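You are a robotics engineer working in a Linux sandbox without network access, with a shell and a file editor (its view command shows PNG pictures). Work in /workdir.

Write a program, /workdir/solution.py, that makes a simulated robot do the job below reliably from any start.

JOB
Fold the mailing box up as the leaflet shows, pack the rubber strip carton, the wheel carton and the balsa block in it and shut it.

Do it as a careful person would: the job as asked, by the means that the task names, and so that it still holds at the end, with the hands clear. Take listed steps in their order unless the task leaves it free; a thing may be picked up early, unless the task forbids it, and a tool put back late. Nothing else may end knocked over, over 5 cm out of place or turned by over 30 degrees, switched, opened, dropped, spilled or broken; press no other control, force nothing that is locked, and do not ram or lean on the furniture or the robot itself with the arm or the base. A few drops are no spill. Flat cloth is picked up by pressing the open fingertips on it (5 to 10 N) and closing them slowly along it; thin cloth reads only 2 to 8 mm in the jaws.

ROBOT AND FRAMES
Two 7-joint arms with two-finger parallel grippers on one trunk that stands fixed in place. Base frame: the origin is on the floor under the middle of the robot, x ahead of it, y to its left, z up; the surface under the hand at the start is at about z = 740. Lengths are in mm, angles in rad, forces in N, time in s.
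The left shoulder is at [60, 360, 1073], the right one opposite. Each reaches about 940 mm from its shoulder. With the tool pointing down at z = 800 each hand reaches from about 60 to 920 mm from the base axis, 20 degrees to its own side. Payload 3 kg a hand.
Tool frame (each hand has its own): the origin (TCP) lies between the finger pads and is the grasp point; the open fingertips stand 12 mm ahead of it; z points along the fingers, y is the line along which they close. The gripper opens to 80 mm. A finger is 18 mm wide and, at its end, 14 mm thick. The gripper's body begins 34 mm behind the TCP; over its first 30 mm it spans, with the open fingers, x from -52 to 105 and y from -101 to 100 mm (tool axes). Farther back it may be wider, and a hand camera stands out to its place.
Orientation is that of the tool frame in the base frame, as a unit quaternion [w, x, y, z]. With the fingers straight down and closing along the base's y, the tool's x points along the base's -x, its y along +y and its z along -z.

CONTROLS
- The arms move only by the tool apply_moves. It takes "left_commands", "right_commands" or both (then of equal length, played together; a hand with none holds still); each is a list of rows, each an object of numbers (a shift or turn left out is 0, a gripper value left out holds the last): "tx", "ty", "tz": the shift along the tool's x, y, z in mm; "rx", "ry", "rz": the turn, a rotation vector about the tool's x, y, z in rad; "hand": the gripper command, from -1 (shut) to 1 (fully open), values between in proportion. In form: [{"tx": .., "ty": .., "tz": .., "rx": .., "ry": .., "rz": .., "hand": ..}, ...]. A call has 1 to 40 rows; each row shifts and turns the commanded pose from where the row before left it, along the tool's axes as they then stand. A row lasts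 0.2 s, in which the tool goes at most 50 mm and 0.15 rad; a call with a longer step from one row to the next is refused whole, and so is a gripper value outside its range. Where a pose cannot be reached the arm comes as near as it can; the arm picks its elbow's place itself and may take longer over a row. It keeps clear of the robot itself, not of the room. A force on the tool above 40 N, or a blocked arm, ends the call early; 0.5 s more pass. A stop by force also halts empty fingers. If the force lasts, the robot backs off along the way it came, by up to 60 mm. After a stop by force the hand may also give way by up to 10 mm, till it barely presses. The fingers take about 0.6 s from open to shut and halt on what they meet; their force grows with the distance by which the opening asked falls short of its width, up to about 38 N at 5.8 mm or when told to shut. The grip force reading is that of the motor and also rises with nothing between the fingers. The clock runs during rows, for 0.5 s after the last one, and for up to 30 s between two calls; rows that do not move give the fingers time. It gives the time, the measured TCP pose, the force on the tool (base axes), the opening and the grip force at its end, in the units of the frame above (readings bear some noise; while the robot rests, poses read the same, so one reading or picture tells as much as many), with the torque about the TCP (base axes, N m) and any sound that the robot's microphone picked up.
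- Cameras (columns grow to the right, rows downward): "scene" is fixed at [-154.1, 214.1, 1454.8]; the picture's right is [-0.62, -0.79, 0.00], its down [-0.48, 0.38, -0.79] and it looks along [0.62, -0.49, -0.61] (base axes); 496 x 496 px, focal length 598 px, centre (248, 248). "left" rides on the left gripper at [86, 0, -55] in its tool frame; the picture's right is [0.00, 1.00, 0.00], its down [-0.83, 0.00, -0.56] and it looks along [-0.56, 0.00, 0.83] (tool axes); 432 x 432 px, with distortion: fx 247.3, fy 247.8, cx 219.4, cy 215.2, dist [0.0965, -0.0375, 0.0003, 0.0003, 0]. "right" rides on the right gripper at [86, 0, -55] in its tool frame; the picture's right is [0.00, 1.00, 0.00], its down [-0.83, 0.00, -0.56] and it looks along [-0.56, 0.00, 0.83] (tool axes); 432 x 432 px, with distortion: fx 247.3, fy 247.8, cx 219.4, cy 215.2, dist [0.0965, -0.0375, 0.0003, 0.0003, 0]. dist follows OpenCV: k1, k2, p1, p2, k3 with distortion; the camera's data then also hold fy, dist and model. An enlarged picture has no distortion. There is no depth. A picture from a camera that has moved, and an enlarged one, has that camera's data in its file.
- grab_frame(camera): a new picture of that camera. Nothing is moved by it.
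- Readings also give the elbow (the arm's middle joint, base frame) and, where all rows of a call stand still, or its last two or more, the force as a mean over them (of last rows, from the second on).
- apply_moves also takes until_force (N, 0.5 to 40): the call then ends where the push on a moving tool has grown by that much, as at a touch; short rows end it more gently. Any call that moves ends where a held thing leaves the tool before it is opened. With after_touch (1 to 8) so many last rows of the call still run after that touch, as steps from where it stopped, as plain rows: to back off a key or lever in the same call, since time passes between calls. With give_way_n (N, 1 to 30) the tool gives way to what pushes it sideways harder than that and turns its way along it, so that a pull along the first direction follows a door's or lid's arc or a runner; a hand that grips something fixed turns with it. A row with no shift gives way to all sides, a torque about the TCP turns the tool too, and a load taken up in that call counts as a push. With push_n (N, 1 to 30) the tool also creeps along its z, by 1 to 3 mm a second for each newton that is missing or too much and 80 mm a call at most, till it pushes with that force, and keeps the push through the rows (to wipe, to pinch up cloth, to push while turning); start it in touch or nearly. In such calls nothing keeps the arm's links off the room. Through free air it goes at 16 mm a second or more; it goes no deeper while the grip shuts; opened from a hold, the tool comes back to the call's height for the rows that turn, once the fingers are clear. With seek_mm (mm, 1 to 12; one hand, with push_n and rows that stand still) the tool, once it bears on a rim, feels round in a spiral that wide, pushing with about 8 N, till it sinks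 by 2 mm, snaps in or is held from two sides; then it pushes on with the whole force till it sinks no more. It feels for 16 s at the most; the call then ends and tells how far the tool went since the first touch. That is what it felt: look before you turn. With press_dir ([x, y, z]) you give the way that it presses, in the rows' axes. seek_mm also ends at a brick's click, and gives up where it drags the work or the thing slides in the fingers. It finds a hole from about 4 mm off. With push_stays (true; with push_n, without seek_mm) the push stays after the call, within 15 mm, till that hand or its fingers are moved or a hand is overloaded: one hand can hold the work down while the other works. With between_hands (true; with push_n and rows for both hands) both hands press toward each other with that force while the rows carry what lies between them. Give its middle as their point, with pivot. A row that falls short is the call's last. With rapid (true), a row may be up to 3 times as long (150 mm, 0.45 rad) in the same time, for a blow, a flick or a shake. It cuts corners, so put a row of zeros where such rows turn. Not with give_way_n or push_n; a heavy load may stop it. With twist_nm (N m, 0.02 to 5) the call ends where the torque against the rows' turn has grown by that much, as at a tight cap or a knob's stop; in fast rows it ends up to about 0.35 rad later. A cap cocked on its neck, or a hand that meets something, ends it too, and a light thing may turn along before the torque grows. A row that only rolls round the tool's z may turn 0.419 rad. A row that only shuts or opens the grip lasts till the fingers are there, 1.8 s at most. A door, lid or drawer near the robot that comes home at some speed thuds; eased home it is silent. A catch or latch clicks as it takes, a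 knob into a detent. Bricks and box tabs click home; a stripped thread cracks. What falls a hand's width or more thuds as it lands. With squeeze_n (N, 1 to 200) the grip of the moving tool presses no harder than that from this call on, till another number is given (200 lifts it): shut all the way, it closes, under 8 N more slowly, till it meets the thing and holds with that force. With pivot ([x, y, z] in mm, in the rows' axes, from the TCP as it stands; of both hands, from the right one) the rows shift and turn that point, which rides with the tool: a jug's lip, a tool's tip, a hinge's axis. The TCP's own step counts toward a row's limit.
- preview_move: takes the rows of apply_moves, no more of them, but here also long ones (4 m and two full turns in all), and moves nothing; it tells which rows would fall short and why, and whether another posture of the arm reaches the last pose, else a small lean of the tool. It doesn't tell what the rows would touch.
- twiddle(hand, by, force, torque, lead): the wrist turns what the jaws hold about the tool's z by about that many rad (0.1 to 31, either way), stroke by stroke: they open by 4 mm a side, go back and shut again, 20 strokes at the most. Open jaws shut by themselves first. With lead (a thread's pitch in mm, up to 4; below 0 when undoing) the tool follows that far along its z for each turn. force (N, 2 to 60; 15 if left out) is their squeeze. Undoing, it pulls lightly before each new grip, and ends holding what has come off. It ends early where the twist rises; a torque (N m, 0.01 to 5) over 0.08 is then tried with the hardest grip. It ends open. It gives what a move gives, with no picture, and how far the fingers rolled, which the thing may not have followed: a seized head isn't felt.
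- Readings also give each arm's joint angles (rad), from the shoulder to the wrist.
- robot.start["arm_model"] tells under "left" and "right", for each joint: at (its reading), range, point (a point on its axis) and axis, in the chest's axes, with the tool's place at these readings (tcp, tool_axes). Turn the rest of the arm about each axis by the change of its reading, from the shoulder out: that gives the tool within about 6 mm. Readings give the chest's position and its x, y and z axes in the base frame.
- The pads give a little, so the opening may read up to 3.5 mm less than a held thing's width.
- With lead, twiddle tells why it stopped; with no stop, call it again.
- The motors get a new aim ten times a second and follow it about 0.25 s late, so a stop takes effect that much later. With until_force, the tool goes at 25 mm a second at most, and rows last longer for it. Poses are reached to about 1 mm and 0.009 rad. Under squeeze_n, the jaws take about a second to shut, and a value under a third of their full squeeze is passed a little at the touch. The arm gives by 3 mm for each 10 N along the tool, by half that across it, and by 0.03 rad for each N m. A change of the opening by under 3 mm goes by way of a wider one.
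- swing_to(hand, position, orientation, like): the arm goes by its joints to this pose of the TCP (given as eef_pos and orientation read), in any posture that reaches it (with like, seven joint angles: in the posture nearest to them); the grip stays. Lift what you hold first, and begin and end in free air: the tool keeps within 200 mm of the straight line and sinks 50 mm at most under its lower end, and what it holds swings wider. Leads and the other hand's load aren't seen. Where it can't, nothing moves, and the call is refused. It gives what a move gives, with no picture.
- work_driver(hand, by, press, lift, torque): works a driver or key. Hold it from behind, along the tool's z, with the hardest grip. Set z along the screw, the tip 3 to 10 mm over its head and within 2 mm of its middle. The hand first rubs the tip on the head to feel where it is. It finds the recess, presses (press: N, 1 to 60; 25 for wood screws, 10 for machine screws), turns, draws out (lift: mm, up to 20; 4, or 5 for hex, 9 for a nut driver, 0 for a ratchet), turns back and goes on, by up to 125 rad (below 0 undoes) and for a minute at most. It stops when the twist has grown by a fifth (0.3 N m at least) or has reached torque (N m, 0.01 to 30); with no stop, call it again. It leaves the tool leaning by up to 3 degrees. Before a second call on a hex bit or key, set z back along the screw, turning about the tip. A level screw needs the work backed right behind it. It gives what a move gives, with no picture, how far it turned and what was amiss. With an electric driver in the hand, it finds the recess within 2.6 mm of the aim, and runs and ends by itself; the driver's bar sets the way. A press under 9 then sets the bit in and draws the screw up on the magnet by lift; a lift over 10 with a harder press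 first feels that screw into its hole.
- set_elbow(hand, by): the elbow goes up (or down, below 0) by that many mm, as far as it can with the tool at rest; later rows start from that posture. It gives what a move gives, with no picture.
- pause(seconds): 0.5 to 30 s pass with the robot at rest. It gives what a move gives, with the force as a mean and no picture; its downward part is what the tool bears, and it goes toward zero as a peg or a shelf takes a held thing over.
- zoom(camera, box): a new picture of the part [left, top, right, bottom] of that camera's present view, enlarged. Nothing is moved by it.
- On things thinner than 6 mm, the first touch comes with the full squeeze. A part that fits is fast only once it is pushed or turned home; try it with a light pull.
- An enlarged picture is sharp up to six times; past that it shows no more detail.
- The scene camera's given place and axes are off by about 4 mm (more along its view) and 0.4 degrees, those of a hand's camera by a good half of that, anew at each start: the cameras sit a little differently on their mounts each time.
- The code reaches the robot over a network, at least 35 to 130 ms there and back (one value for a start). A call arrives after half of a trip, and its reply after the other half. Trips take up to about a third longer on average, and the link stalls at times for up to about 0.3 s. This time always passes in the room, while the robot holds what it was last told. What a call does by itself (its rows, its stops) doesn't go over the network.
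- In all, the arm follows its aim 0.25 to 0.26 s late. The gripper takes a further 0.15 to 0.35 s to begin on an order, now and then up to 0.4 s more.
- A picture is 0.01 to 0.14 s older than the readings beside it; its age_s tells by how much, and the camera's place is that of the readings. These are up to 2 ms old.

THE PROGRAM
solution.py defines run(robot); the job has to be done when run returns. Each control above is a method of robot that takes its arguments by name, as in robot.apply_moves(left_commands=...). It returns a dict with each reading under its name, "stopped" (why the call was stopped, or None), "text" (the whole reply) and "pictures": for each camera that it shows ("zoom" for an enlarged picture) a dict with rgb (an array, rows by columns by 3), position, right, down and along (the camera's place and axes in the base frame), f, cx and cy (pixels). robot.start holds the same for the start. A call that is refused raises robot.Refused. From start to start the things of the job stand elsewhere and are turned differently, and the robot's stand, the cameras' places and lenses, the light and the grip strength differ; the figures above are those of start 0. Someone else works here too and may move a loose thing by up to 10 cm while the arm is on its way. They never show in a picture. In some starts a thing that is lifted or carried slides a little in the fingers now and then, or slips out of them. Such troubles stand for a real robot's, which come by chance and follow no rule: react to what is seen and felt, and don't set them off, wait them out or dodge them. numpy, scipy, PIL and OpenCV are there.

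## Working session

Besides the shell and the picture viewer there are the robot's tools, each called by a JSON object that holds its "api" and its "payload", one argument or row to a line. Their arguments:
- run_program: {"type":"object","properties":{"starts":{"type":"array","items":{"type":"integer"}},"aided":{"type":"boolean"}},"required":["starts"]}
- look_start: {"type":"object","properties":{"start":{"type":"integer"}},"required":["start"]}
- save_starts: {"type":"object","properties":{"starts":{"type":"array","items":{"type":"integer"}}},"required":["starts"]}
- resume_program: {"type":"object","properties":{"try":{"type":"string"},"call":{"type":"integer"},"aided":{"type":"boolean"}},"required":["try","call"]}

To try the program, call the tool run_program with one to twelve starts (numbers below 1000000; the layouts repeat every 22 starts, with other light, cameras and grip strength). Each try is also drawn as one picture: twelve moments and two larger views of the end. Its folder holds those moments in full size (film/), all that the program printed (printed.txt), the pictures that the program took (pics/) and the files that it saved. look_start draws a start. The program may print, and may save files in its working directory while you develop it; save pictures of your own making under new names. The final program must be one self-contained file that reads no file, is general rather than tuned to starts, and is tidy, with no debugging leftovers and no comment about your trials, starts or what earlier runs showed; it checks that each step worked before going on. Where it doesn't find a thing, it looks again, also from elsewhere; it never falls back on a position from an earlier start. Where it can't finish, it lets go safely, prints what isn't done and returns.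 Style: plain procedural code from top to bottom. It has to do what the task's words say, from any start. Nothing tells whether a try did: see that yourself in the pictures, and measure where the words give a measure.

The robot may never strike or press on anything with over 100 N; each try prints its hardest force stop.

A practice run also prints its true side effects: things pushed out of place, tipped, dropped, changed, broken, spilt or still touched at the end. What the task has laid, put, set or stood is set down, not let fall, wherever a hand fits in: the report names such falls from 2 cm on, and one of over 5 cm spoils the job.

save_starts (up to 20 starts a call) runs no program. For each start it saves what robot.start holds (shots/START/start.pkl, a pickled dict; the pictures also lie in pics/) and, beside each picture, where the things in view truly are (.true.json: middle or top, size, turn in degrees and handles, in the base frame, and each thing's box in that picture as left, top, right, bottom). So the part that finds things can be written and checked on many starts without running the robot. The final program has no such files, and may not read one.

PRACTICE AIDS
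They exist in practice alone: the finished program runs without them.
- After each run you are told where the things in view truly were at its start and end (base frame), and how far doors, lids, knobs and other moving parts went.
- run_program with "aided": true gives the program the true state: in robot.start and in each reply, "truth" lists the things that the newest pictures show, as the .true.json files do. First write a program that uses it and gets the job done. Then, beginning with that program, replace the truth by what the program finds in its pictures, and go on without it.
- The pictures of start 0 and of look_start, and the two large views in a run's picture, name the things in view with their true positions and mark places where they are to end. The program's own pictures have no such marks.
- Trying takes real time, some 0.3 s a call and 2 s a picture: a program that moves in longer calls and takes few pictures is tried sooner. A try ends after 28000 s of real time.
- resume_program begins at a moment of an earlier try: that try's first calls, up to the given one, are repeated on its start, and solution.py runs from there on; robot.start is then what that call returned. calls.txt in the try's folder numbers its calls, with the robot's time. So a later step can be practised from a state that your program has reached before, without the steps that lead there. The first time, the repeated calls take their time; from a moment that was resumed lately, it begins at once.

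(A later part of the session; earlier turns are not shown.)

{"api": "run_program", "payload": {
  "starts": [3,9,13,0,2],
  "aided": true
}}

```text
start 3: the program ran to its end; ended at 598 s after 302 calls; force stops 5, the hardest at 50 N; side effects: none; picture: runs/049_start3/film.png
truly, at the start (base frame, mm): mailing box middle [547.0, 98.0, 741.0], turned 34.0 degrees; rubber strip carton middle [710.0, -109.0, 754.0], turned 88.0 degrees; mailing box inside top [546.0, 100.0, 743.0], turned 34.0 degrees; wheel carton middle [553.0, -148.0, 753.0], turned -106.0 degrees; balsa block middle [416.0, -88.0, 752.0], turned -142.0 degrees; polishing cloth middle [493.0, -311.0, 754.0], its own corners [[381.0, -238.0, 755.0], [408.0, -325.0, 741.0], [607.0, -332.0, 741.0], [552.0, -223.0, 741.0]], 38% lying open; mailing box back wall middle [489.0, 182.0, 741.0], turned to -0.0 degrees (shut 90.0, open 0.0); mailing box right back ear middle [588.0, 249.0, 741.0], turned to 0.0 degrees (shut 90.0, open 0.0); mailing box right side middle [645.0, 165.0, 741.0], turned to 0.0 degrees (shut 90.0, open 0.0); mailing box lid middle [435.0, 262.0, 741.0], turned to -0.0 degrees (shut 90.0, open 0.0); mailing box right lid wing middle [523.0, 326.0, 741.0], turned to 0.0 degrees (shut 90.0, open 0.0); mailing box front wall middle [604.0, 14.0, 741.0], turned to -0.0 degrees (shut 90.0, open 0.0); mailing box right front ear middle [704.0, 79.0, 741.0], turned to -0.0 degrees (shut 90.0, open 0.0); mailing box left back ear middle [392.0, 114.0, 741.0], turned to 0.0 degrees (shut 90.0, open 0.0); mailing box left side middle [449.0, 31.0, 741.0], turned to 0.0 degrees (shut 90.0, open 0.0); mailing box wall top middle [619.0, -7.0, 741.0], turned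 to -0.0 degrees (shut 90.0, open 0.0)
truly, at the end (base frame, mm): mailing box middle [485.0, 178.0, 741.0], turned 19.0 degrees; rubber strip carton middle [710.0, -109.0, 754.0], turned 88.0 degrees; mailing box inside top [485.0, 179.0, 743.0], turned 19.0 degrees; wheel carton middle [553.0, -148.0, 753.0], turned -106.0 degrees; balsa block middle [416.0, -88.0, 752.0], turned -142.0 degrees; dust cover middle [487.0, -512.0, 760.0], its own corners [[569.0, -440.0, 743.0], [596.0, -522.0, 741.0], [381.0, -551.0, 743.0], [507.0, -434.0, 741.0]], 25% lying open; mailing box lid flap middle [389.0, 452.0, 742.0], turned to 0.2 degrees (shut 90.0, open 0.0); propeller unit middle [661.0, 650.0, 771.0], turned -90.0 degrees; mailing box right lid wing middle [521.0, 404.0, 742.0], turned to 0.3 degrees (shut 90.0, open 0.0); mailing box lid middle [419.0, 365.0, 742.0], turned to -0.1 degrees (shut 90.0, open 0.0)
truly, parts that move: mailing box back wall turns from 90 (shut) to 0 (open) degrees: -0 at the start, -0.1 to 0.2 on the way, 0.1 at the end; mailing box right back ear turns from 90 (shut) to 0 (open) degrees: 0 at the start, -3.2 to 157.3 on the way, 93.3 at the end; mailing box right side turns from 90 (shut) to 0 (open) degrees: 0 at the start, 0 to 136 on the way, 80.9 at the end; mailing box lid turns from 90 (shut) to 0 (open) degrees: -0 at the start, -0.2 to 0.1 on the way, -0.1 at the end; mailing box right lid wing turns from 90 (shut) to 0 (open) degrees: 0 at the start, 0 to 0.3 on the way, 0.3 at the end; mailing box front wall turns from 90 (shut) to 0 (open) degrees: -0 at the start, -0.1 to 90.8 on the way, 49.9 at the end; mailing box right front ear turns from 90 (shut) to 0 (open) degrees: -0 at the start, -3.2 to 148.6 on the way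, 88.4 at the end; mailing box left back ear turns from 90 (shut) to 0 (open) degrees: 0 at the start, 0 to 156.6 on the way, 91.8 at the end
[34] fold up the left side: the left hand did not get through: stopped in row 3 (right hand): the force on the tool passed its limit at
[54] fold up the left side: the left hand did not get through: stopped in row 3 (right hand): the force on the tool passed its limit at
[74] fold up the left side: the left hand did not get through: stopped in row 3 (right hand): the force on the tool passed its limit at
[94] fold up the left side: the left hand did not get through: stopped in row 3 (right hand): the force on the tool passed its limit at
[197] fold in the left back ear: no safe way for the arms
[198] fold in the left back ear: no safe way for the arms
[267] roll in the front wall: the right hand did not get through: stopped in row 5 (right hand): the force on the tool passed its limit 
[277] roll in the front wall: the box is not where it was
[284] roll in the front wall: the box is not where it was
[291] roll in the front wall: the box is not where it was
[298] roll in the front wall: the box is not where it was
[300] Not done: roll in the front wall, pack the rubber strip carton, pack the wheel carton, pack the balsa block, crease the left wing,
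t 598.3 LS78 RS81 LF89 RF88 LB92 RB93 FW50 WT48

start 9: the program ran to its end; ended at 730 s after 393 calls; force stops 1, the hardest at 46 N; side effects: none; picture: runs/049_start9/film.png
truly, at the start (base frame, mm): mailing box middle [555.0, 170.0, 741.0], turned -6.0 degrees; rubber strip carton middle [435.0, -98.0, 754.0], turned -69.0 degrees; mailing box inside top [555.0, 172.0, 743.0], turned -6.0 degrees; wheel carton middle [573.0, -171.0, 753.0], turned 136.0 degrees; balsa block middle [555.0, -82.0, 752.0], turned 163.0 degrees; mailing box back wall middle [565.0, 271.0, 741.0], turned to -0.0 degrees (shut 90.0, open 0.0); mailing box lid middle [574.0, 367.0, 741.0], turned to 0.0 degrees (shut 90.0, open 0.0); mailing box right back ear middle [683.0, 259.0, 741.0], turned to 0.0 degrees (shut 90.0, open 0.0); mailing box right lid wing middle [683.0, 359.0, 741.0], turned to 0.0 degrees (shut 90.0, open 0.0); mailing box left back ear middle [446.0, 283.0, 741.0], turned to 0.0 degrees (shut 90.0, open 0.0); mailing box left lid wing middle [466.0, 381.0, 741.0], turned to 0.0 degrees (shut 90.0, open 0.0); polishing cloth middle [443.0, -361.0, 754.0], its own corners [[332.0, -288.0, 755.0], [358.0, -375.0, 741.0], [558.0, -382.0, 741.0], [502.0, -273.0, 741.0]], 38% lying open; mailing box lid flap middle [583.0, 459.0, 741.0], turned to 0.0 degrees (shut 90.0, open 0.0); mailing box right side middle [673.0, 158.0, 741.0], turned to 0.0 degrees (shut 90.0, open 0.0); mailing box left side middle [436.0, 182.0, 741.0], turned to 0.0 degrees (shut 90.0, open 0.0); box leaflet middle [827.0, 112.0, 873.0], turned -97.0 degrees
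truly, at the end (base frame, mm): mailing box middle [460.0, 189.0, 742.0], turned -19.0 degrees; rubber strip carton middle [435.0, -98.0, 754.0], turned -69.0 degrees; mailing box inside top [461.0, 190.0, 743.0], turned -19.0 degrees; wheel carton middle [573.0, -171.0, 753.0], turned 136.0 degrees; balsa block middle [555.0, -82.0, 752.0], turned 163.0 degrees; dust cover middle [437.0, -562.0, 760.0], its own corners [[519.0, -490.0, 743.0], [546.0, -572.0, 741.0], [331.0, -601.0, 743.0], [457.0, -484.0, 741.0]], 25% lying open; propeller unit middle [611.0, 600.0, 771.0], turned -90.0 degrees; mailing box lid flap middle [553.0, 464.0, 741.0], turned to -0.0 degrees (shut 90.0, open 0.0); mailing box left lid wing middle [421.0, 414.0, 742.0], turned to 0.2 degrees (shut 90.0, open 0.0); fuselage middle [693.0, 750.0, 797.0], turned -90.0 degrees; wing pylon middle [675.0, 628.0, 756.0], turned -90.0 degrees; thumb nut middle [675.0, 572.0, 751.0], turned 90.0 degrees; polishing cloth middle [443.0, -361.0, 754.0], its own corners [[332.0, -288.0, 755.0], [358.0, -375.0, 741.0], [558.0, -382.0, 741.0], [502.0, -273.0, 741.0]], 38% lying open; mailing box lid middle [523.0, 377.0, 741.0], turned to 0.0 degrees (shut 90.0, open 0.0)
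truly, parts that move: mailing box back wall turns from 90 (shut) to 0 (open) degrees: -0 at the start, -0.1 to 0.2 on the way, -0.1 at the end; mailing box lid turns from 90 (shut) to 0 (open) degrees: 0 at the start, -0.2 to 0.1 on the way, 0 at the end; mailing box right back ear turns from 90 (shut) to 0 (open) degrees: 0 at the start, 0 to 159.6 on the way, 94.9 at the end; mailing box right lid wing turns from 90 (shut) to 0 (open) degrees: 0 at the start, 0 to 0.2 on the way, 0.2 at the end; mailing box left back ear turns from 90 (shut) to 0 (open) degrees: 0 at the start, 0 to 158.2 on the way, 93.3 at the end; mailing box left lid wing turns from 90 (shut) to 0 (open) degrees: 0 at the start, 0 to 0.2 on the way, 0.2 at the end; mailing box lid flap turns from 90 (shut) to 0 (open) degrees: 0 at the start, 0 to 0 on the way, -0 at the end; mailing box right side turns from 90 (shut) to 0 (open) degrees: 0 at the start, 0 to 126.9 on the way, 75.1 at the end
[193] roll in the front wall: the right hand did not get through: stopped in row 5 (right hand): the force on the tool passed its limit 
[243] roll in the front wall: the front wall slips off the fingers
[291] roll in the front wall: the front wall slips off the fingers
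[340] roll in the front wall: the front wall slips off the fingers
[388] roll in the front wall: the front wall slips off the fingers
[393] Not done: roll in the front wall, pack the rubber strip carton, pack the wheel carton, pack the balsa block, crease the left wing,
t 729.8 LS78 RS75 LF88 RF86 LB93 RB95 FW13 WT64

start 13: the program ran to its end; ended at 750 s after 387 calls; force stops 1, the hardest at 49 N; side effects: none; picture: runs/049_start13/film.png
truly, at the start (base frame, mm): mailing box middle [544.0, 217.0, 741.0], turned 75.0 degrees; rubber strip carton middle [865.0, 116.0, 754.0], turned 153.0 degrees; mailing box inside top [543.0, 217.0, 743.0], turned 75.0 degrees; wheel carton middle [782.0, 15.0, 753.0], turned 27.0 degrees; balsa block middle [706.0, -98.0, 752.0], turned 28.0 degrees; box leaflet middle [759.0, 470.0, 873.0], turned -50.0 degrees; mailing box right side middle [575.0, 332.0, 741.0], turned to 0.0 degrees (shut 90.0, open 0.0); mailing box right front ear middle [676.0, 305.0, 741.0], turned to -0.0 degrees (shut 90.0, open 0.0); mailing box right back ear middle [477.0, 358.0, 741.0], turned to 0.0 degrees (shut 90.0, open 0.0); mailing box front wall middle [643.0, 191.0, 741.0], turned to -0.0 degrees (shut 90.0, open 0.0); mailing box back wall middle [446.0, 243.0, 741.0], turned to -0.0 degrees (shut 90.0, open 0.0); mailing box wall top middle [668.0, 184.0, 741.0], turned to -0.0 degrees (shut 90.0, open 0.0); mailing box inner wall middle [692.0, 178.0, 741.0], turned to 0.0 degrees (shut 90.0, open 0.0); mailing box right lid wing middle [378.0, 374.0, 741.0], turned to 0.0 degrees (shut 90.0, open 0.0); mailing box lid middle [353.0, 268.0, 741.0], turned to -0.0 degrees (shut 90.0, open 0.0);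 mailing box left side middle [514.0, 102.0, 741.0], turned to 0.0 degrees (shut 90.0, open 0.0)
truly, at the end (base frame, mm): mailing box middle [532.0, 162.0, 742.0], turned 17.0 degrees; rubber strip carton middle [865.0, 116.0, 754.0], turned 153.0 degrees; mailing box inside top [532.0, 164.0, 743.0], turned 17.0 degrees; wheel carton middle [782.0, 15.0, 753.0], turned 27.0 degrees; balsa block middle [706.0, -98.0, 752.0], turned 28.0 degrees; tail fin middle [444.0, 676.0, 770.0], turned -45.0 degrees; wing strut middle [415.0, 698.0, 775.0], turned -45.0 degrees; propeller unit middle [326.0, 609.0, 771.0], turned -45.0 degrees; wing strut middle [390.0, 723.0, 775.0], turned -45.0 degrees; thumb nut middle [391.0, 634.0, 751.0], turned 135.0 degrees; wing pylon middle [351.0, 674.0, 756.0], turned -45.0 degrees; fuselage middle [278.0, 773.0, 797.0], turned -45.0 degrees; mailing box lid flap middle [446.0, 439.0, 741.0], turned to -0.0 degrees (shut 90.0, open 0.0)
truly, parts that move: mailing box right side turns from 90 (shut) to 0 (open) degrees: 0 at the start, 0 to 135.6 on the way, 80.7 at the end; mailing box right front ear turns from 90 (shut) to 0 (open) degrees: -0 at the start, -2.4 to 147.4 on the way, 86.7 at the end; mailing box right back ear turns from 90 (shut) to 0 (open) degrees: 0 at the start, -2.4 to 159 on the way, 94.5 at the end; mailing box front wall turns from 90 (shut) to 0 (open) degrees: -0 at the start, -0.2 to 90.7 on the way, 13.2 at the end; mailing box back wall turns from 90 (shut) to 0 (open) degrees: -0 at the start, -0.1 to 0.2 on the way, -0 at the end; mailing box wall top turns from 90 (shut) to 0 (open) degrees: -0 at the start, -0 to 110.9 on the way, 56.2 at the end; mailing box inner wall turns from 90 (shut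) to 0 (open) degrees: 0 at the start, -1.5 to 10.7 on the way, 0.3 at the end; mailing box right lid wing turns from 90 (shut) to 0 (open) degrees: 0 at the start, 0 to 0.3 on the way, 0.2 at the end
[186] roll in the front wall: the right hand did not get through: stopped in row 6 (right hand): the force on the tool passed its limit 
[236] roll in the front wall: the front wall slips off the fingers
[285] roll in the front wall: the front wall slips off the fingers
[333] roll in the front wall: the front wall slips off the fingers
[381] roll in the front wall: the front wall slips off the fingers
[387] Not done: roll in the front wall, pack the rubber strip carton, pack the wheel carton, pack the balsa block, crease the left wing,
t 749.6 LS80 RS81 LF88 RF87 LB94 RB94 FW13 WT56

start 0: the program ran to its end; ended at 685 s after 310 calls; force stops 1, the hardest at 40 N; side effects: spares pack lid is still touched; spares pack flap is still touched; picture: runs/049_start0/film.png
truly, at the start (base frame, mm): mailing box middle [507.0, -232.0, 741.0], turned -5.0 degrees; rubber strip carton middle [337.0, -560.0, 754.0], turned -128.0 degrees; mailing box inside top [507.0, -230.0, 743.0], turned -5.0 degrees; wheel carton middle [457.0, -584.0, 753.0], turned -27.0 degrees; balsa block middle [475.0, -472.0, 752.0], turned -179.0 degrees; mailing box right lid wing middle [633.0, -41.0, 741.0], turned to 0.0 degrees (shut 90.0, open 0.0); mailing box lid middle [524.0, -35.0, 741.0], turned to 0.0 degrees (shut 90.0, open 0.0); mailing box lid flap middle [533.0, 57.0, 741.0], turned to 0.0 degrees (shut 90.0, open 0.0); mailing box right back ear middle [634.0, -142.0, 741.0], turned to 0.0 degrees (shut 90.0, open 0.0); mailing box back wall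 middle [516.0, -131.0, 741.0], turned to -0.0 degrees (shut 90.0, open 0.0); mailing box left lid wing middle [416.0, -22.0, 741.0], turned to 0.0 degrees (shut 90.0, open 0.0); tail fin middle [692.0, 164.0, 770.0], turned -90.0 degrees; thumb nut middle [625.0, 172.0, 751.0], turned 90.0 degrees; propeller unit middle [561.0, 200.0, 771.0], turned -90.0 degrees; wing strut middle [687.0, 200.0, 775.0], turned -90.0 degrees; mailing box left back ear middle [397.0, -121.0, 741.0], turned to 0.0 degrees (shut 90.0, open 0.0)
truly, at the end (base frame, mm): mailing box middle [404.0, -223.0, 741.0], turned 40.0 degrees; rubber strip carton middle [371.0, -189.0, 757.0], turned 41.0 degrees; mailing box inside top [403.0, -222.0, 743.0], turned 40.0 degrees; wheel carton middle [391.0, -256.0, 756.0], turned -50.0 degrees; balsa block middle [475.0, -472.0, 752.0], turned -179.0 degrees; polishing cloth middle [393.0, -761.0, 754.0], its own corners [[282.0, -688.0, 755.0], [308.0, -775.0, 741.0], [508.0, -782.0, 741.0], [452.0, -673.0, 741.0]], 38% lying open; fuselage middle [643.0, 350.0, 797.0], turned -90.0 degrees
truly, parts that move: mailing box right lid wing turns from 90 (shut) to 0 (open) degrees: 0 at the start, 0 to 0.4 on the way, 0.4 at the end; mailing box lid turns from 90 (shut) to 0 (open) degrees: 0 at the start, -0.2 to 0.1 on the way, -0 at the end; mailing box lid flap turns from 90 (shut) to 0 (open) degrees: 0 at the start, 0 to 0 on the way, 0 at the end; mailing box right back ear turns from 90 (shut) to 0 (open) degrees: 0 at the start, -2.8 to 157.9 on the way, 93.4 at the end; mailing box back wall turns from 90 (shut) to 0 (open) degrees: -0 at the start, -0.3 to 0.4 on the way, 0 at the end; mailing box left lid wing turns from 90 (shut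) to 0 (open) degrees: 0 at the start, 0 to 0.5 on the way, 0.5 at the end; mailing box left back ear turns from 90 (shut) to 0 (open) degrees: 0 at the start, 0 to 160.5 on the way, 95.4 at the end; mailing box inner wall turns from 90 (shut) to 0 (open) degrees: 0 at the start, -1.5 to 109.4 on the way, 92.5 at the end
[97] fold in the left front ear: the right hand did not get through: stopped in row 18 (left hand): the force on the tool passed its li
[250] pack the wheel carton: the wheel carton is not between the fingers
[258] pack the wheel carton: the wheel carton has moved
[276] pack the balsa block: the balsa block has moved
[283] pack the balsa block: the balsa block has moved
[291] pack the balsa block: the balsa block has moved
[299] pack the balsa block: the balsa block has moved
[309] pack the balsa block: the balsa block is not where it was
[310] Not done: pack the balsa block, crease the left wing, crease the right wing, crease the flap, shut the lid
t 685.0 LS89 RS90 LF90 RF90 LB95 RB93 FW89 WT87 IW92

start 2: the program ran to its end; ended at 208 s after 93 calls; force stops 0; side effects: none; picture: runs/049_start2/film.png
truly, at the start (base frame, mm): mailing box middle [524.0, 206.0, 741.0], turned 15.0 degrees; rubber strip carton middle [699.0, -30.0, 754.0], turned 109.0 degrees; mailing box inside top [523.0, 208.0, 743.0], turned 15.0 degrees; wheel carton middle [518.0, -177.0, 753.0], turned -87.0 degrees; balsa block middle [470.0, -57.0, 752.0], turned -93.0 degrees; mailing box back wall middle [498.0, 305.0, 741.0], turned to -0.0 degrees (shut 90.0, open 0.0); mailing box left back ear middle [383.0, 275.0, 741.0], turned to 0.0 degrees (shut 90.0, open 0.0); mailing box left side middle [408.0, 177.0, 741.0], turned to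 0.0 degrees (shut 90.0, open 0.0); mailing box lid middle [474.0, 398.0, 741.0], turned to 0.0 degrees (shut 90.0, open 0.0); mailing box left lid wing middle [367.0, 374.0, 741.0], turned to 0.0 degrees (shut 90.0, open 0.0); polishing cloth middle [493.0, -311.0, 754.0], its own corners [[381.0, -238.0, 755.0], [408.0, -325.0, 741.0], [607.0, -332.0, 741.0], [552.0, -223.0, 741.0]], 38% lying open; mailing box right back ear middle [613.0, 334.0, 741.0], turned to 0.0 degrees (shut 90.0, open 0.0); mailing box inner wall middle [562.0, 58.0, 741.0], turned to 0.0 degrees (shut 90.0, open 0.0); mailing box right side middle [639.0, 236.0, 741.0], turned to 0.0 degrees (shut 90.0, open 0.0); mailing box right lid wing middle [579.0, 429.0, 741.0], turned to 0.0 degrees (shut 90.0, open 0.0); mailing box front wall middle [549.0, 108.0, 741.0], turned to -0.0 degrees (shut 90.0, open 0.0)
truly, at the end (base frame, mm): mailing box middle [526.0, 207.0, 742.0], turned 16.0 degrees; rubber strip carton middle [699.0, -30.0, 754.0], turned 109.0 degrees; mailing box inside top [526.0, 209.0, 743.0], turned 16.0 degrees; wheel carton middle [518.0, -177.0, 753.0], turned -87.0 degrees; balsa block middle [470.0, -57.0, 752.0], turned -93.0 degrees; dust cover middle [487.0, -512.0, 760.0], its own corners [[569.0, -440.0, 743.0], [596.0, -522.0, 741.0], [381.0, -551.0, 743.0], [507.0, -434.0, 741.0]], 25% lying open; mailing box lid flap middle [447.0, 486.0, 742.0], turned to 0.0 degrees (shut 90.0, open 0.0); propeller unit middle [661.0, 650.0, 771.0], turned -90.0 degrees; mailing box lid middle [472.0, 398.0, 742.0], turned to -0.1 degrees (shut 90.0, open 0.0); mailing box right lid wing middle [576.0, 430.0, 742.0], turned to -0.0 degrees (shut 90.0, open 0.0); mailing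 box left lid wing middle [366.0, 371.0, 742.0], turned to 0.0 degrees (shut 90.0, open 0.0)
truly, parts that move: mailing box back wall turns from 90 (shut) to 0 (open) degrees: -0 at the start, -0 to 0.2 on the way, 0.1 at the end; mailing box left back ear turns from 90 (shut) to 0 (open) degrees: 0 at the start, -1.5 to 0.1 on the way, -1.3 at the end; mailing box left side turns from 90 (shut) to 0 (open) degrees: 0 at the start, 0 to 135 on the way, 77.8 at the end; mailing box lid turns from 90 (shut) to 0 (open) degrees: 0 at the start, -0.2 to 0 on the way, -0.1 at the end; mailing box left lid wing turns from 90 (shut) to 0 (open) degrees: 0 at the start, 0 to 0 on the way, 0 at the end; mailing box right back ear turns from 90 (shut) to 0 (open) degrees: 0 at the start, -2.6 to 0.1 on the way, -1.2 at the end; mailing box inner wall turns from 90 (shut) to 0 (open) degrees: 0 at the start, 0 to 0 on the way, 0 at the end; mailing box right side turns from 90 (shut) to 0 (open) degrees: 0 at the start, 0 to 135.7 on the way, 80.3 at the end
[88] fold in the right front ear: no safe way for the arms
[89] fold in the right front ear: no safe way for the arms
[90] fold in the right front ear: no safe way for the arms
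[91] fold in the right front ear: no safe way for the arms
[92] fold in the right front ear: no safe way for the arms
[93] Not done: fold in the right front ear, fold in the left back ear, fold in the right back ear, roll in the front wall, pack the rub
t 208.3 LS78 RS80 LF86
```

```bash
cd /workdir/src; G='s/LB9. RB9. //; s/ \| o \[[^]]*\]//; s/ yaw.*//'; for s in "9 185 193" "13 179 186" "3 260 267"; do set -- $s; ./lg 049_start$1 $2 $3 | sed -E "$G" | grep -v PRINT| cut -c1-130; echo; done; grep -h "go r.*@.* l90@\|go l.*@.* r90@" ../runs/049_start{9,13,3,0}/log.txt | grep ",50" | awk '!s[$4 $5]++'; ./lg 049_start0 196 207 | sed -E "$G" | cut -c1-130; grep -h REFUSED ../runs/049_*/log.txt | cut -c1-220 | head -4
```

```text
185 r [-4.8 -190.8 2.1] F [0.6 -0.2 0.6] w 0.0 | LS71 RS90 LF88 RF87 FW3 WT7 | [1.2 2.1]
186 r [-4.8 -186. 1.4] F [0.7 0.4 0.2] w 0.0 | LS71 RS90 LF88 RF87 FW3 WT7 | [1.2 2.1]
187 r [-4.8 -183.6 0.3] F [-0.2 -4. -0.2] w 0.0 | LS71 RS90 LF88 RF87 FW2 WT7 | [1.2 2.1]
188 r [-4.9 -122.8 76.7] F [-1.9 -3. 2.1] w 0.0 | LS71 RS90 LF88 RF87 FW50 WT26 IW11 | [0.9 3.1]
189 r [-4.8 -186.4 16.4] F [0.3 -0.3 0.2] w 0.0 | LS71 RS90 LF88 RF87 FW22 WT10 | [0.9 3.1]
190 r [-5.8 -124.7 72.4] F [1.6 -1.7 -1.5] w 0.0 | LS71 RS90 LF88 RF87 FW54 WT20 IW7 | [0.9 3.1]
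191 r [-5.8 -124.6 73.9] F [-0.5 -2.1 3.5] w 43.8 | LS71 RS90 LF88 RF88 FW70 WT22 IW8 | [0.9 3.1]
192 r [-4.6 -78.6 48.9] F [2.2 -0. 8.5] w 44.3 | LS89 RS90 LF113 RF90 FW89 WT84 IW10 | [0.9 3.1]
193 STOP apply_moves stopped in row 5 (right hand): the force on the tool passed its limit at 46 N (the readings are from after th
193 r [-3.3 -73.3 47.4] F [0.8 -0.1 4.9] w 41.2 | LS88 RS90 LF106 RF90 FW90 WT83 IW7 | [1.5 4.3]

179 r [-5.7 -184.3 1.2] F [-0.3 -2.4 0.6] w 0.0 | LS73 RS90 LF85 RF83 FW5 WT7 | [0.2 1.7]
180 r [-5.5 -183.2 0.9] F [-1.4 -5.5 0.2] w 0.0 | LS73 RS90 LF85 RF83 FW4 WT7 | [0.2 1.7]
181 r [-5.5 -123.3 76.7] F [1.7 -1.6 1.] w 0.0 | LS73 RS90 LF85 RF87 FW55 WT20 IW8 | [0.6 2.6]
182 r [-5.5 -186.7 15.9] F [-0.3 0.4 -0.3] w 0.0 | LS73 RS90 LF85 RF87 FW24 WT10 | [0.2 1.7]
183 r [-5.8 -125.9 72.5] F [0.6 -1.9 -0.7] w 0.0 | LS73 RS90 LF85 RF88 FW57 WT17 IW6 | [0.2 1.7]
184 r [-5.3 -125.7 74.] F [0.7 -3.5 3.3] w 43.9 | LS73 RS90 LF85 RF88 FW71 WT20 IW8 | [0.2 1.7]
185 r [-4.5 -77.7 49.1] F [1.7 0.3 7.2] w 44.1 | LS89 RS90 LF110 RF90 FW90 WT83 IW11 | [0.2 1.7]
186 STOP apply_moves stopped in row 6 (right hand): the force on the tool passed its limit at 49 N (the readings are from after th
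186 r [-1.6 -74.1 46.1] F [0. -2.2 5.2] w 43.8 | LS90 RS90 LF103 RF91 FW91 WT87 IW7 | [1.5 2.3]

260 r [-5.4 -183.6 1.2] F [0.4 -2.8 0.6] w 0.0 | LS72 RS90 LF88 RF88 FW4 WT8 | [0.9 2.2]
261 r [-5.6 -182.2 0.5] F [-1.8 -8.6 0.9] w 0.0 | LS72 RS90 LF88 RF88 FW3 WT8 | [0.9 2.2]
262 r [-5.6 -122.9 76.7] F [1.3 -2.3 1.3] w 0.0 | LS72 RS90 LF88 RF88 FW54 WT23 IW8 | [0.9 2.2]
263 r [-6.2 -186.1 15.4] F [-0.1 0.3 1.] w 0.0 | LS72 RS90 LF88 RF88 FW23 WT11 | [0.9 2.2]
264 r [-5.7 -124.5 73.3] F [-0.5 -1.5 0.1] w 0.0 | LS72 RS90 LF88 RF88 FW57 WT18 IW5 | [0.9 2.2]
265 r [-4.7 -124.6 74.7] F [0.2 -2. 3.6] w 44.3 | LS72 RS90 LF88 RF88 FW70 WT22 IW8 | [0.9 2.2]
266 r [-4.7 -78. 48.5] F [0.1 1.4 8.7] w 44.4 | LS90 RS90 LF112 RF90 FW90 WT85 IW10 | [0.9 2.2]
267 STOP apply_moves stopped in row 5 (right hand): the force on the tool passed its limit at 50 N (the readings are from after th
267 r [-2.5 -76.5 46.2] F [1.2 -2.7 3.9] w 45.7 | LS90 RS90 LF106 RF95 FW91 WT87 IW7 | [2.2 2.8]

[164 350s] go r0@-5 l90@96,50
[291 588s] go r180@-5 l90@96,50
196 r [-3.9 -200.6 3.5] F [0.3 0.1 -0.4] w 0.2 | LS79 RS90 LF85 RF86 | [0.3 0.3]
197 r [-3.7 -196.2 2.5] F [-0.2 0.8 -0.1] w 0.2 | LS79 RS90 LF85 RF86 | [0.3 0.3]
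198 r [-5.1 -191.1 1.6] F [-0.4 1. -0.7] w 0.2 | LS79 RS90 LF85 RF86 | [0.3 0.3]
199 r [-4.8 -186.9 1.2] F [-0.1 -0. -0.1] w 0.2 | LS79 RS90 LF85 RF86 | [0.3 0.3]
200 r [-5.9 -185.7 1.] F [-3.1 -7.8 0.9] w 0.2 | LS79 RS90 LF85 RF86 | [0.3 0.3]
201 r [-5.2 -123.9 77.8] F [-0.4 -0.7 -0.4] w 0.2 | LS79 RS90 LF85 RF86 FW2 WT10 | [0.2 1.7]
202 r [-4.6 -189.1 15.3] F [-0.3 0.6 0.5] w 0.2 | LS79 RS90 LF85 RF86 FW2 WT10 | [0.2 1.7]
203 r [-4.6 -124.3 75.4] F [0.6 0. 0.4] w 0.2 | LS79 RS90 LF85 RF86 FW2 WT10 | [-0.5 0.9]
204 r [-4.7 -123.7 74.9] F [-0.6 0.1 -0.9] w 44.1 | LS79 RS90 LF85 RF86 FW2 WT10 | [-0.5 0.9]
205 r [-5. -201.2 4.4] F [-0.1 -0.2 -0.8] w 0.0 | LS79 RS90 LF85 RF86 FW2 WT10 | [-0.5 0.9]
206 r [-4.9 -197.3 2.3] F [0.6 0. -0.3] w 0.0 | LS79 RS90 LF85 RF86 FW2 WT10 | [0.3 0.3]
207 r [-5.2 -191.6 2.3] F [-0.5 0.7 0.1] w 0.0 | LS79 RS90 LF85 RF86 FW2 WT10 | [0.3 0.3]
[197 382s] REFUSED swing_to it found no way there; nothing moved
[198 382s] REFUSED swing_to it found no way there; nothing moved
```

```bash
cd /workdir/src; G='s/LB9. RB9. //; s/ yaw/ y/'; ./lg 049_start3 22 35 | sed -E "$G" | grep -v "PRINT\|thing"| cut -c1-120; echo; ./lg 049_start0 86 97 | sed -E "$G" | grep -v "PRINT\|thing\|angle\|done" | cut -c1-120 | sed -n '2p;$p'; ./lg 049_start0 95 96 | sed -E "$G"| cut -c1-120; echo; ./lg 049_start0 241 312 | sed -E 's/ \| o .*//' | grep -v "fit\|go l- r-" | cut -c1-90 | awk 'NR<22 || NR>36'
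```

```text
24 fit True (112, 120) moved [0.3 -0.1 0.1] [-0.4 -0.1] y -0.5
25 r [13. -53.2 6.6] F [-0.1 0.3 0.1] w 44.1 | o [-1.4 -0. 0.] | | [-0.4 -0.1] y -0.5
26 r [11.2 -51.5 3.1] F [0. -1.7 3.7] w 44.1 | o [0.2 -0.1 0.] | | [-0.4 -0.1] y -0.5
27 r [11.6 -51. 2.8] F [-1.3 -1.4 11.3] w 44.1 | o [0.1 -0.4 -0.5] | | [0.2 0.7] y -0.5
28 r [11.8 -50.9 2.7] F [-9. -2.3 22.4] w 44.1 | o [0.1 0. 0.] | | [0.2 0.7] y -0.5
29 l [-168.8 61.7 3.5] F [0.2 -0.3 -0.3] w 0.0 | o [-8. -2.6 23.1] | | [0.2 0.7] y -0.5
30 l [-163.9 61.8 3.] F [-0.8 -0.2 0.1] w 0.0 | o [-6. -1.3 21.5] | | [0.2 0.7] y -0.5
31 l [-158.5 61.2 0.6] F [0.2 -0.4 -0.3] w 0.0 | o [-5.9 -2. 21.5] | | [0.2 0.7] y -0.5
32 l [-154.1 62.1 1.1] F [-1. 0.2 0.5] w 0.0 | o [-5.3 -1.5 21.1] | | [0.2 0.7] y -0.5
33 l [-152.3 63. 1.2] F [-4.7 -0. -0.6] w 0.0 | o [-1.7 -1.8 19.4] | | [1.6 1.] y -0.5
34 STOP apply_moves stopped in row 3 (right hand): the force on the tool passed its limit at 40 N (the readings are from
34 l [-149.8 63.7 0.7] F [-0.2 -0.8 0.2] w 0.0 | o [-1.7 -0.2 1.6] | | [4.6 0.1] y -0.5
35 l [-151.5 63. 129.] F [-0.6 0.7 0.3] w 0.0 | o [-2.7 -0.1 3.3] | | [4.6 0.1] y -0.5

87 go r-180 l90@0,148
97 r [-66.3 -86.1 36.] F [-0.2 0.3 0.1] w 0.0 | o [0.7 0.6 0.7] | LS94 RS80 LF94 | [3.8 4.] y -0.1 z 1
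95 l [-0.8 146.4 2.6] F [-3. 10. 22.1] w 19.5 | o [0.1 0.6 0.2] | LS79 RS80 | [-0.8 0.7] y -0.1
96 r [-124.2 -118.9 26.9] F [0.3 -0.1 -0.1] w 0.0 | o [-4.1 11.3 26.7] | LS79 RS80 | [-0.8 0.7] y -0.1

241 r [-3.6 50.5 64.4] F [-0.5 -0.5 0.3] w 43.6
242 r [-2.2 48.7 24.1] F [-0. -0.5 -0.7] w 43.6
243 STOP apply_moves stopped in row 7 (right hand): the force on the tool changed by as mu
243 r [-2.8 48.3 10.1] F [-0.2 -0.5 1.] w 43.6
244 r [-2.9 48.4 10.1] F [0.6 0.7 -0.3] w 50.7
245 r [-1.2 49.1 129.7] F [0.6 0.5 -0.1] w 50.7
245 done pack the rubber strip carton cpu 4 LS89 RS90 LF90 RF90 LB96 RB94 FW89 WT87 IW92 [
245 ===== 9 pack the wheel carton
245 go r0@0,0 l-
247 thing wheel carton [458. -582. 332.] score 0.57 err [1. 2.] -1
248 r [-192.1 -307.3 36.] F [-0.2 0.1 -0.5] w 64.8
249 r [-191.6 -308.1 7.1] F [-0.2 -0.4 0.4] w 64.8
250 r [-191.8 -308.1 7.2] F [-0.3 -0.2 0.5] w 0.0
250 PRINT pack the wheel carton: the wheel carton is not between the fingers
251 r [-192.6 -306.9 129.5] F [0.3 -0.6 -0.5] w 0.0
255 go r0@0,0 l-
258 thing wheel carton [422. -546. 336.] score 0.61 err [0. 1.] 2
258 PRINT pack the wheel carton: the wheel carton has moved
262 go r0@0,0 l-
266 thing wheel carton [424. -546. 336.] score 0.58 err [2. 1.] 2
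267 r [-192.7 -259.1 35.8] F [-0.7 -0.6 -0.5] w 64.7
283 PRINT pack the balsa block: the balsa block has moved
287 go r0@0,0 l-
291 thing balsa block [398. -506. 88.] score 0.13 err [-77. -34.] 87
291 PRINT pack the balsa block: the balsa block has moved
295 go r180@0,0 l-
299 thing balsa block [476. -462. 0.] score 0.21 err [1. 10.] -1
299 PRINT pack the balsa block: the balsa block has moved
303 go r0@0,0 l-
307 thing balsa block None score 0.13 
307 go r- l-
309 thing balsa block [476. -472. 0.] score 0.68 err [1. 0.] -1
309 PRINT pack the balsa block: the balsa block is not where it was
309 FAILED pack the balsa block cpu 8 LS89 RS90 LF90 RF90 LB95 RB93 FW89 WT87 IW92 [0.7 0.
310 PRINT Not done: pack the balsa block, crease the left wing, crease the right wing, cre
```

```bash
cd /workdir/src; wc -l *.py; cat mk mkd lg
```

```text
   84 a_base.py
   95 b_arm.py
   57 c_model.py
  141 d_plan.py
   27 dry.py
  121 e_move.py
    4 ed.py
   95 f_see.py
   22 fake.py
  153 g_find.py
   85 h_things.py
   82 i_look.py
  114 j_carry.py
  184 k_fold.py
   90 l_pack.py
    7 ld.py
   49 m_lid.py
   48 n_run.py
   18 vmap.py
   29 vp.py
   11 vt.py
   11 why.py
   84 x_dev.py
   26 x_survey.py
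 1637 total
#!/bin/sh
cd /workdir/src; cat "$@" > /workdir/solution.py
#!/usr/bin/env python3
# mkd [state.pkl] [extra files]: builds the dev solution
import sys,pickle,zlib,base64
src=''.join(open(f'/workdir/src/{f}.py').read() for f in 'a_base b_arm c_model d_plan e_move f_see g_find h_things i_look j_carry k_fold l_pack m_lid n_run x_dev'.split())
for a in sys.argv[1:]:
    if a.endswith('.pkl'):
        raw=open(a,'rb').read(); st=pickle.loads(raw); print('resume at call',st['n'],'after',st['done'][-1])
        src+=f"\nD['resume']={base64.b64encode(zlib.compress(raw)).decode()!r}\n"
    elif a.endswith('.py'): src+=open(a).read()
    else: src+='\n'+a+'\n'
open('/workdir/solution.py','w').write(src); compile(src,'s','exec')
#!/bin/sh
# lg RUN FROM TO : compact log between call numbers
awk -v a=$2 -v b=$3 '{n=substr($1,2)+0; if(n>=a&&n<=b) print}' /workdir/runs/$1/log.txt | sed -E 's/box off//; s/other F/o/; s/ +/ /g; s/\[ /[/g; s/ \]/]/g; s/ tilt 0//; s/ z 0//; s/ \. / /; s/ tips//; s/^\[([0-9]+) [0-9]+s\]/\1/' | cut -c1-${4:-170}
```

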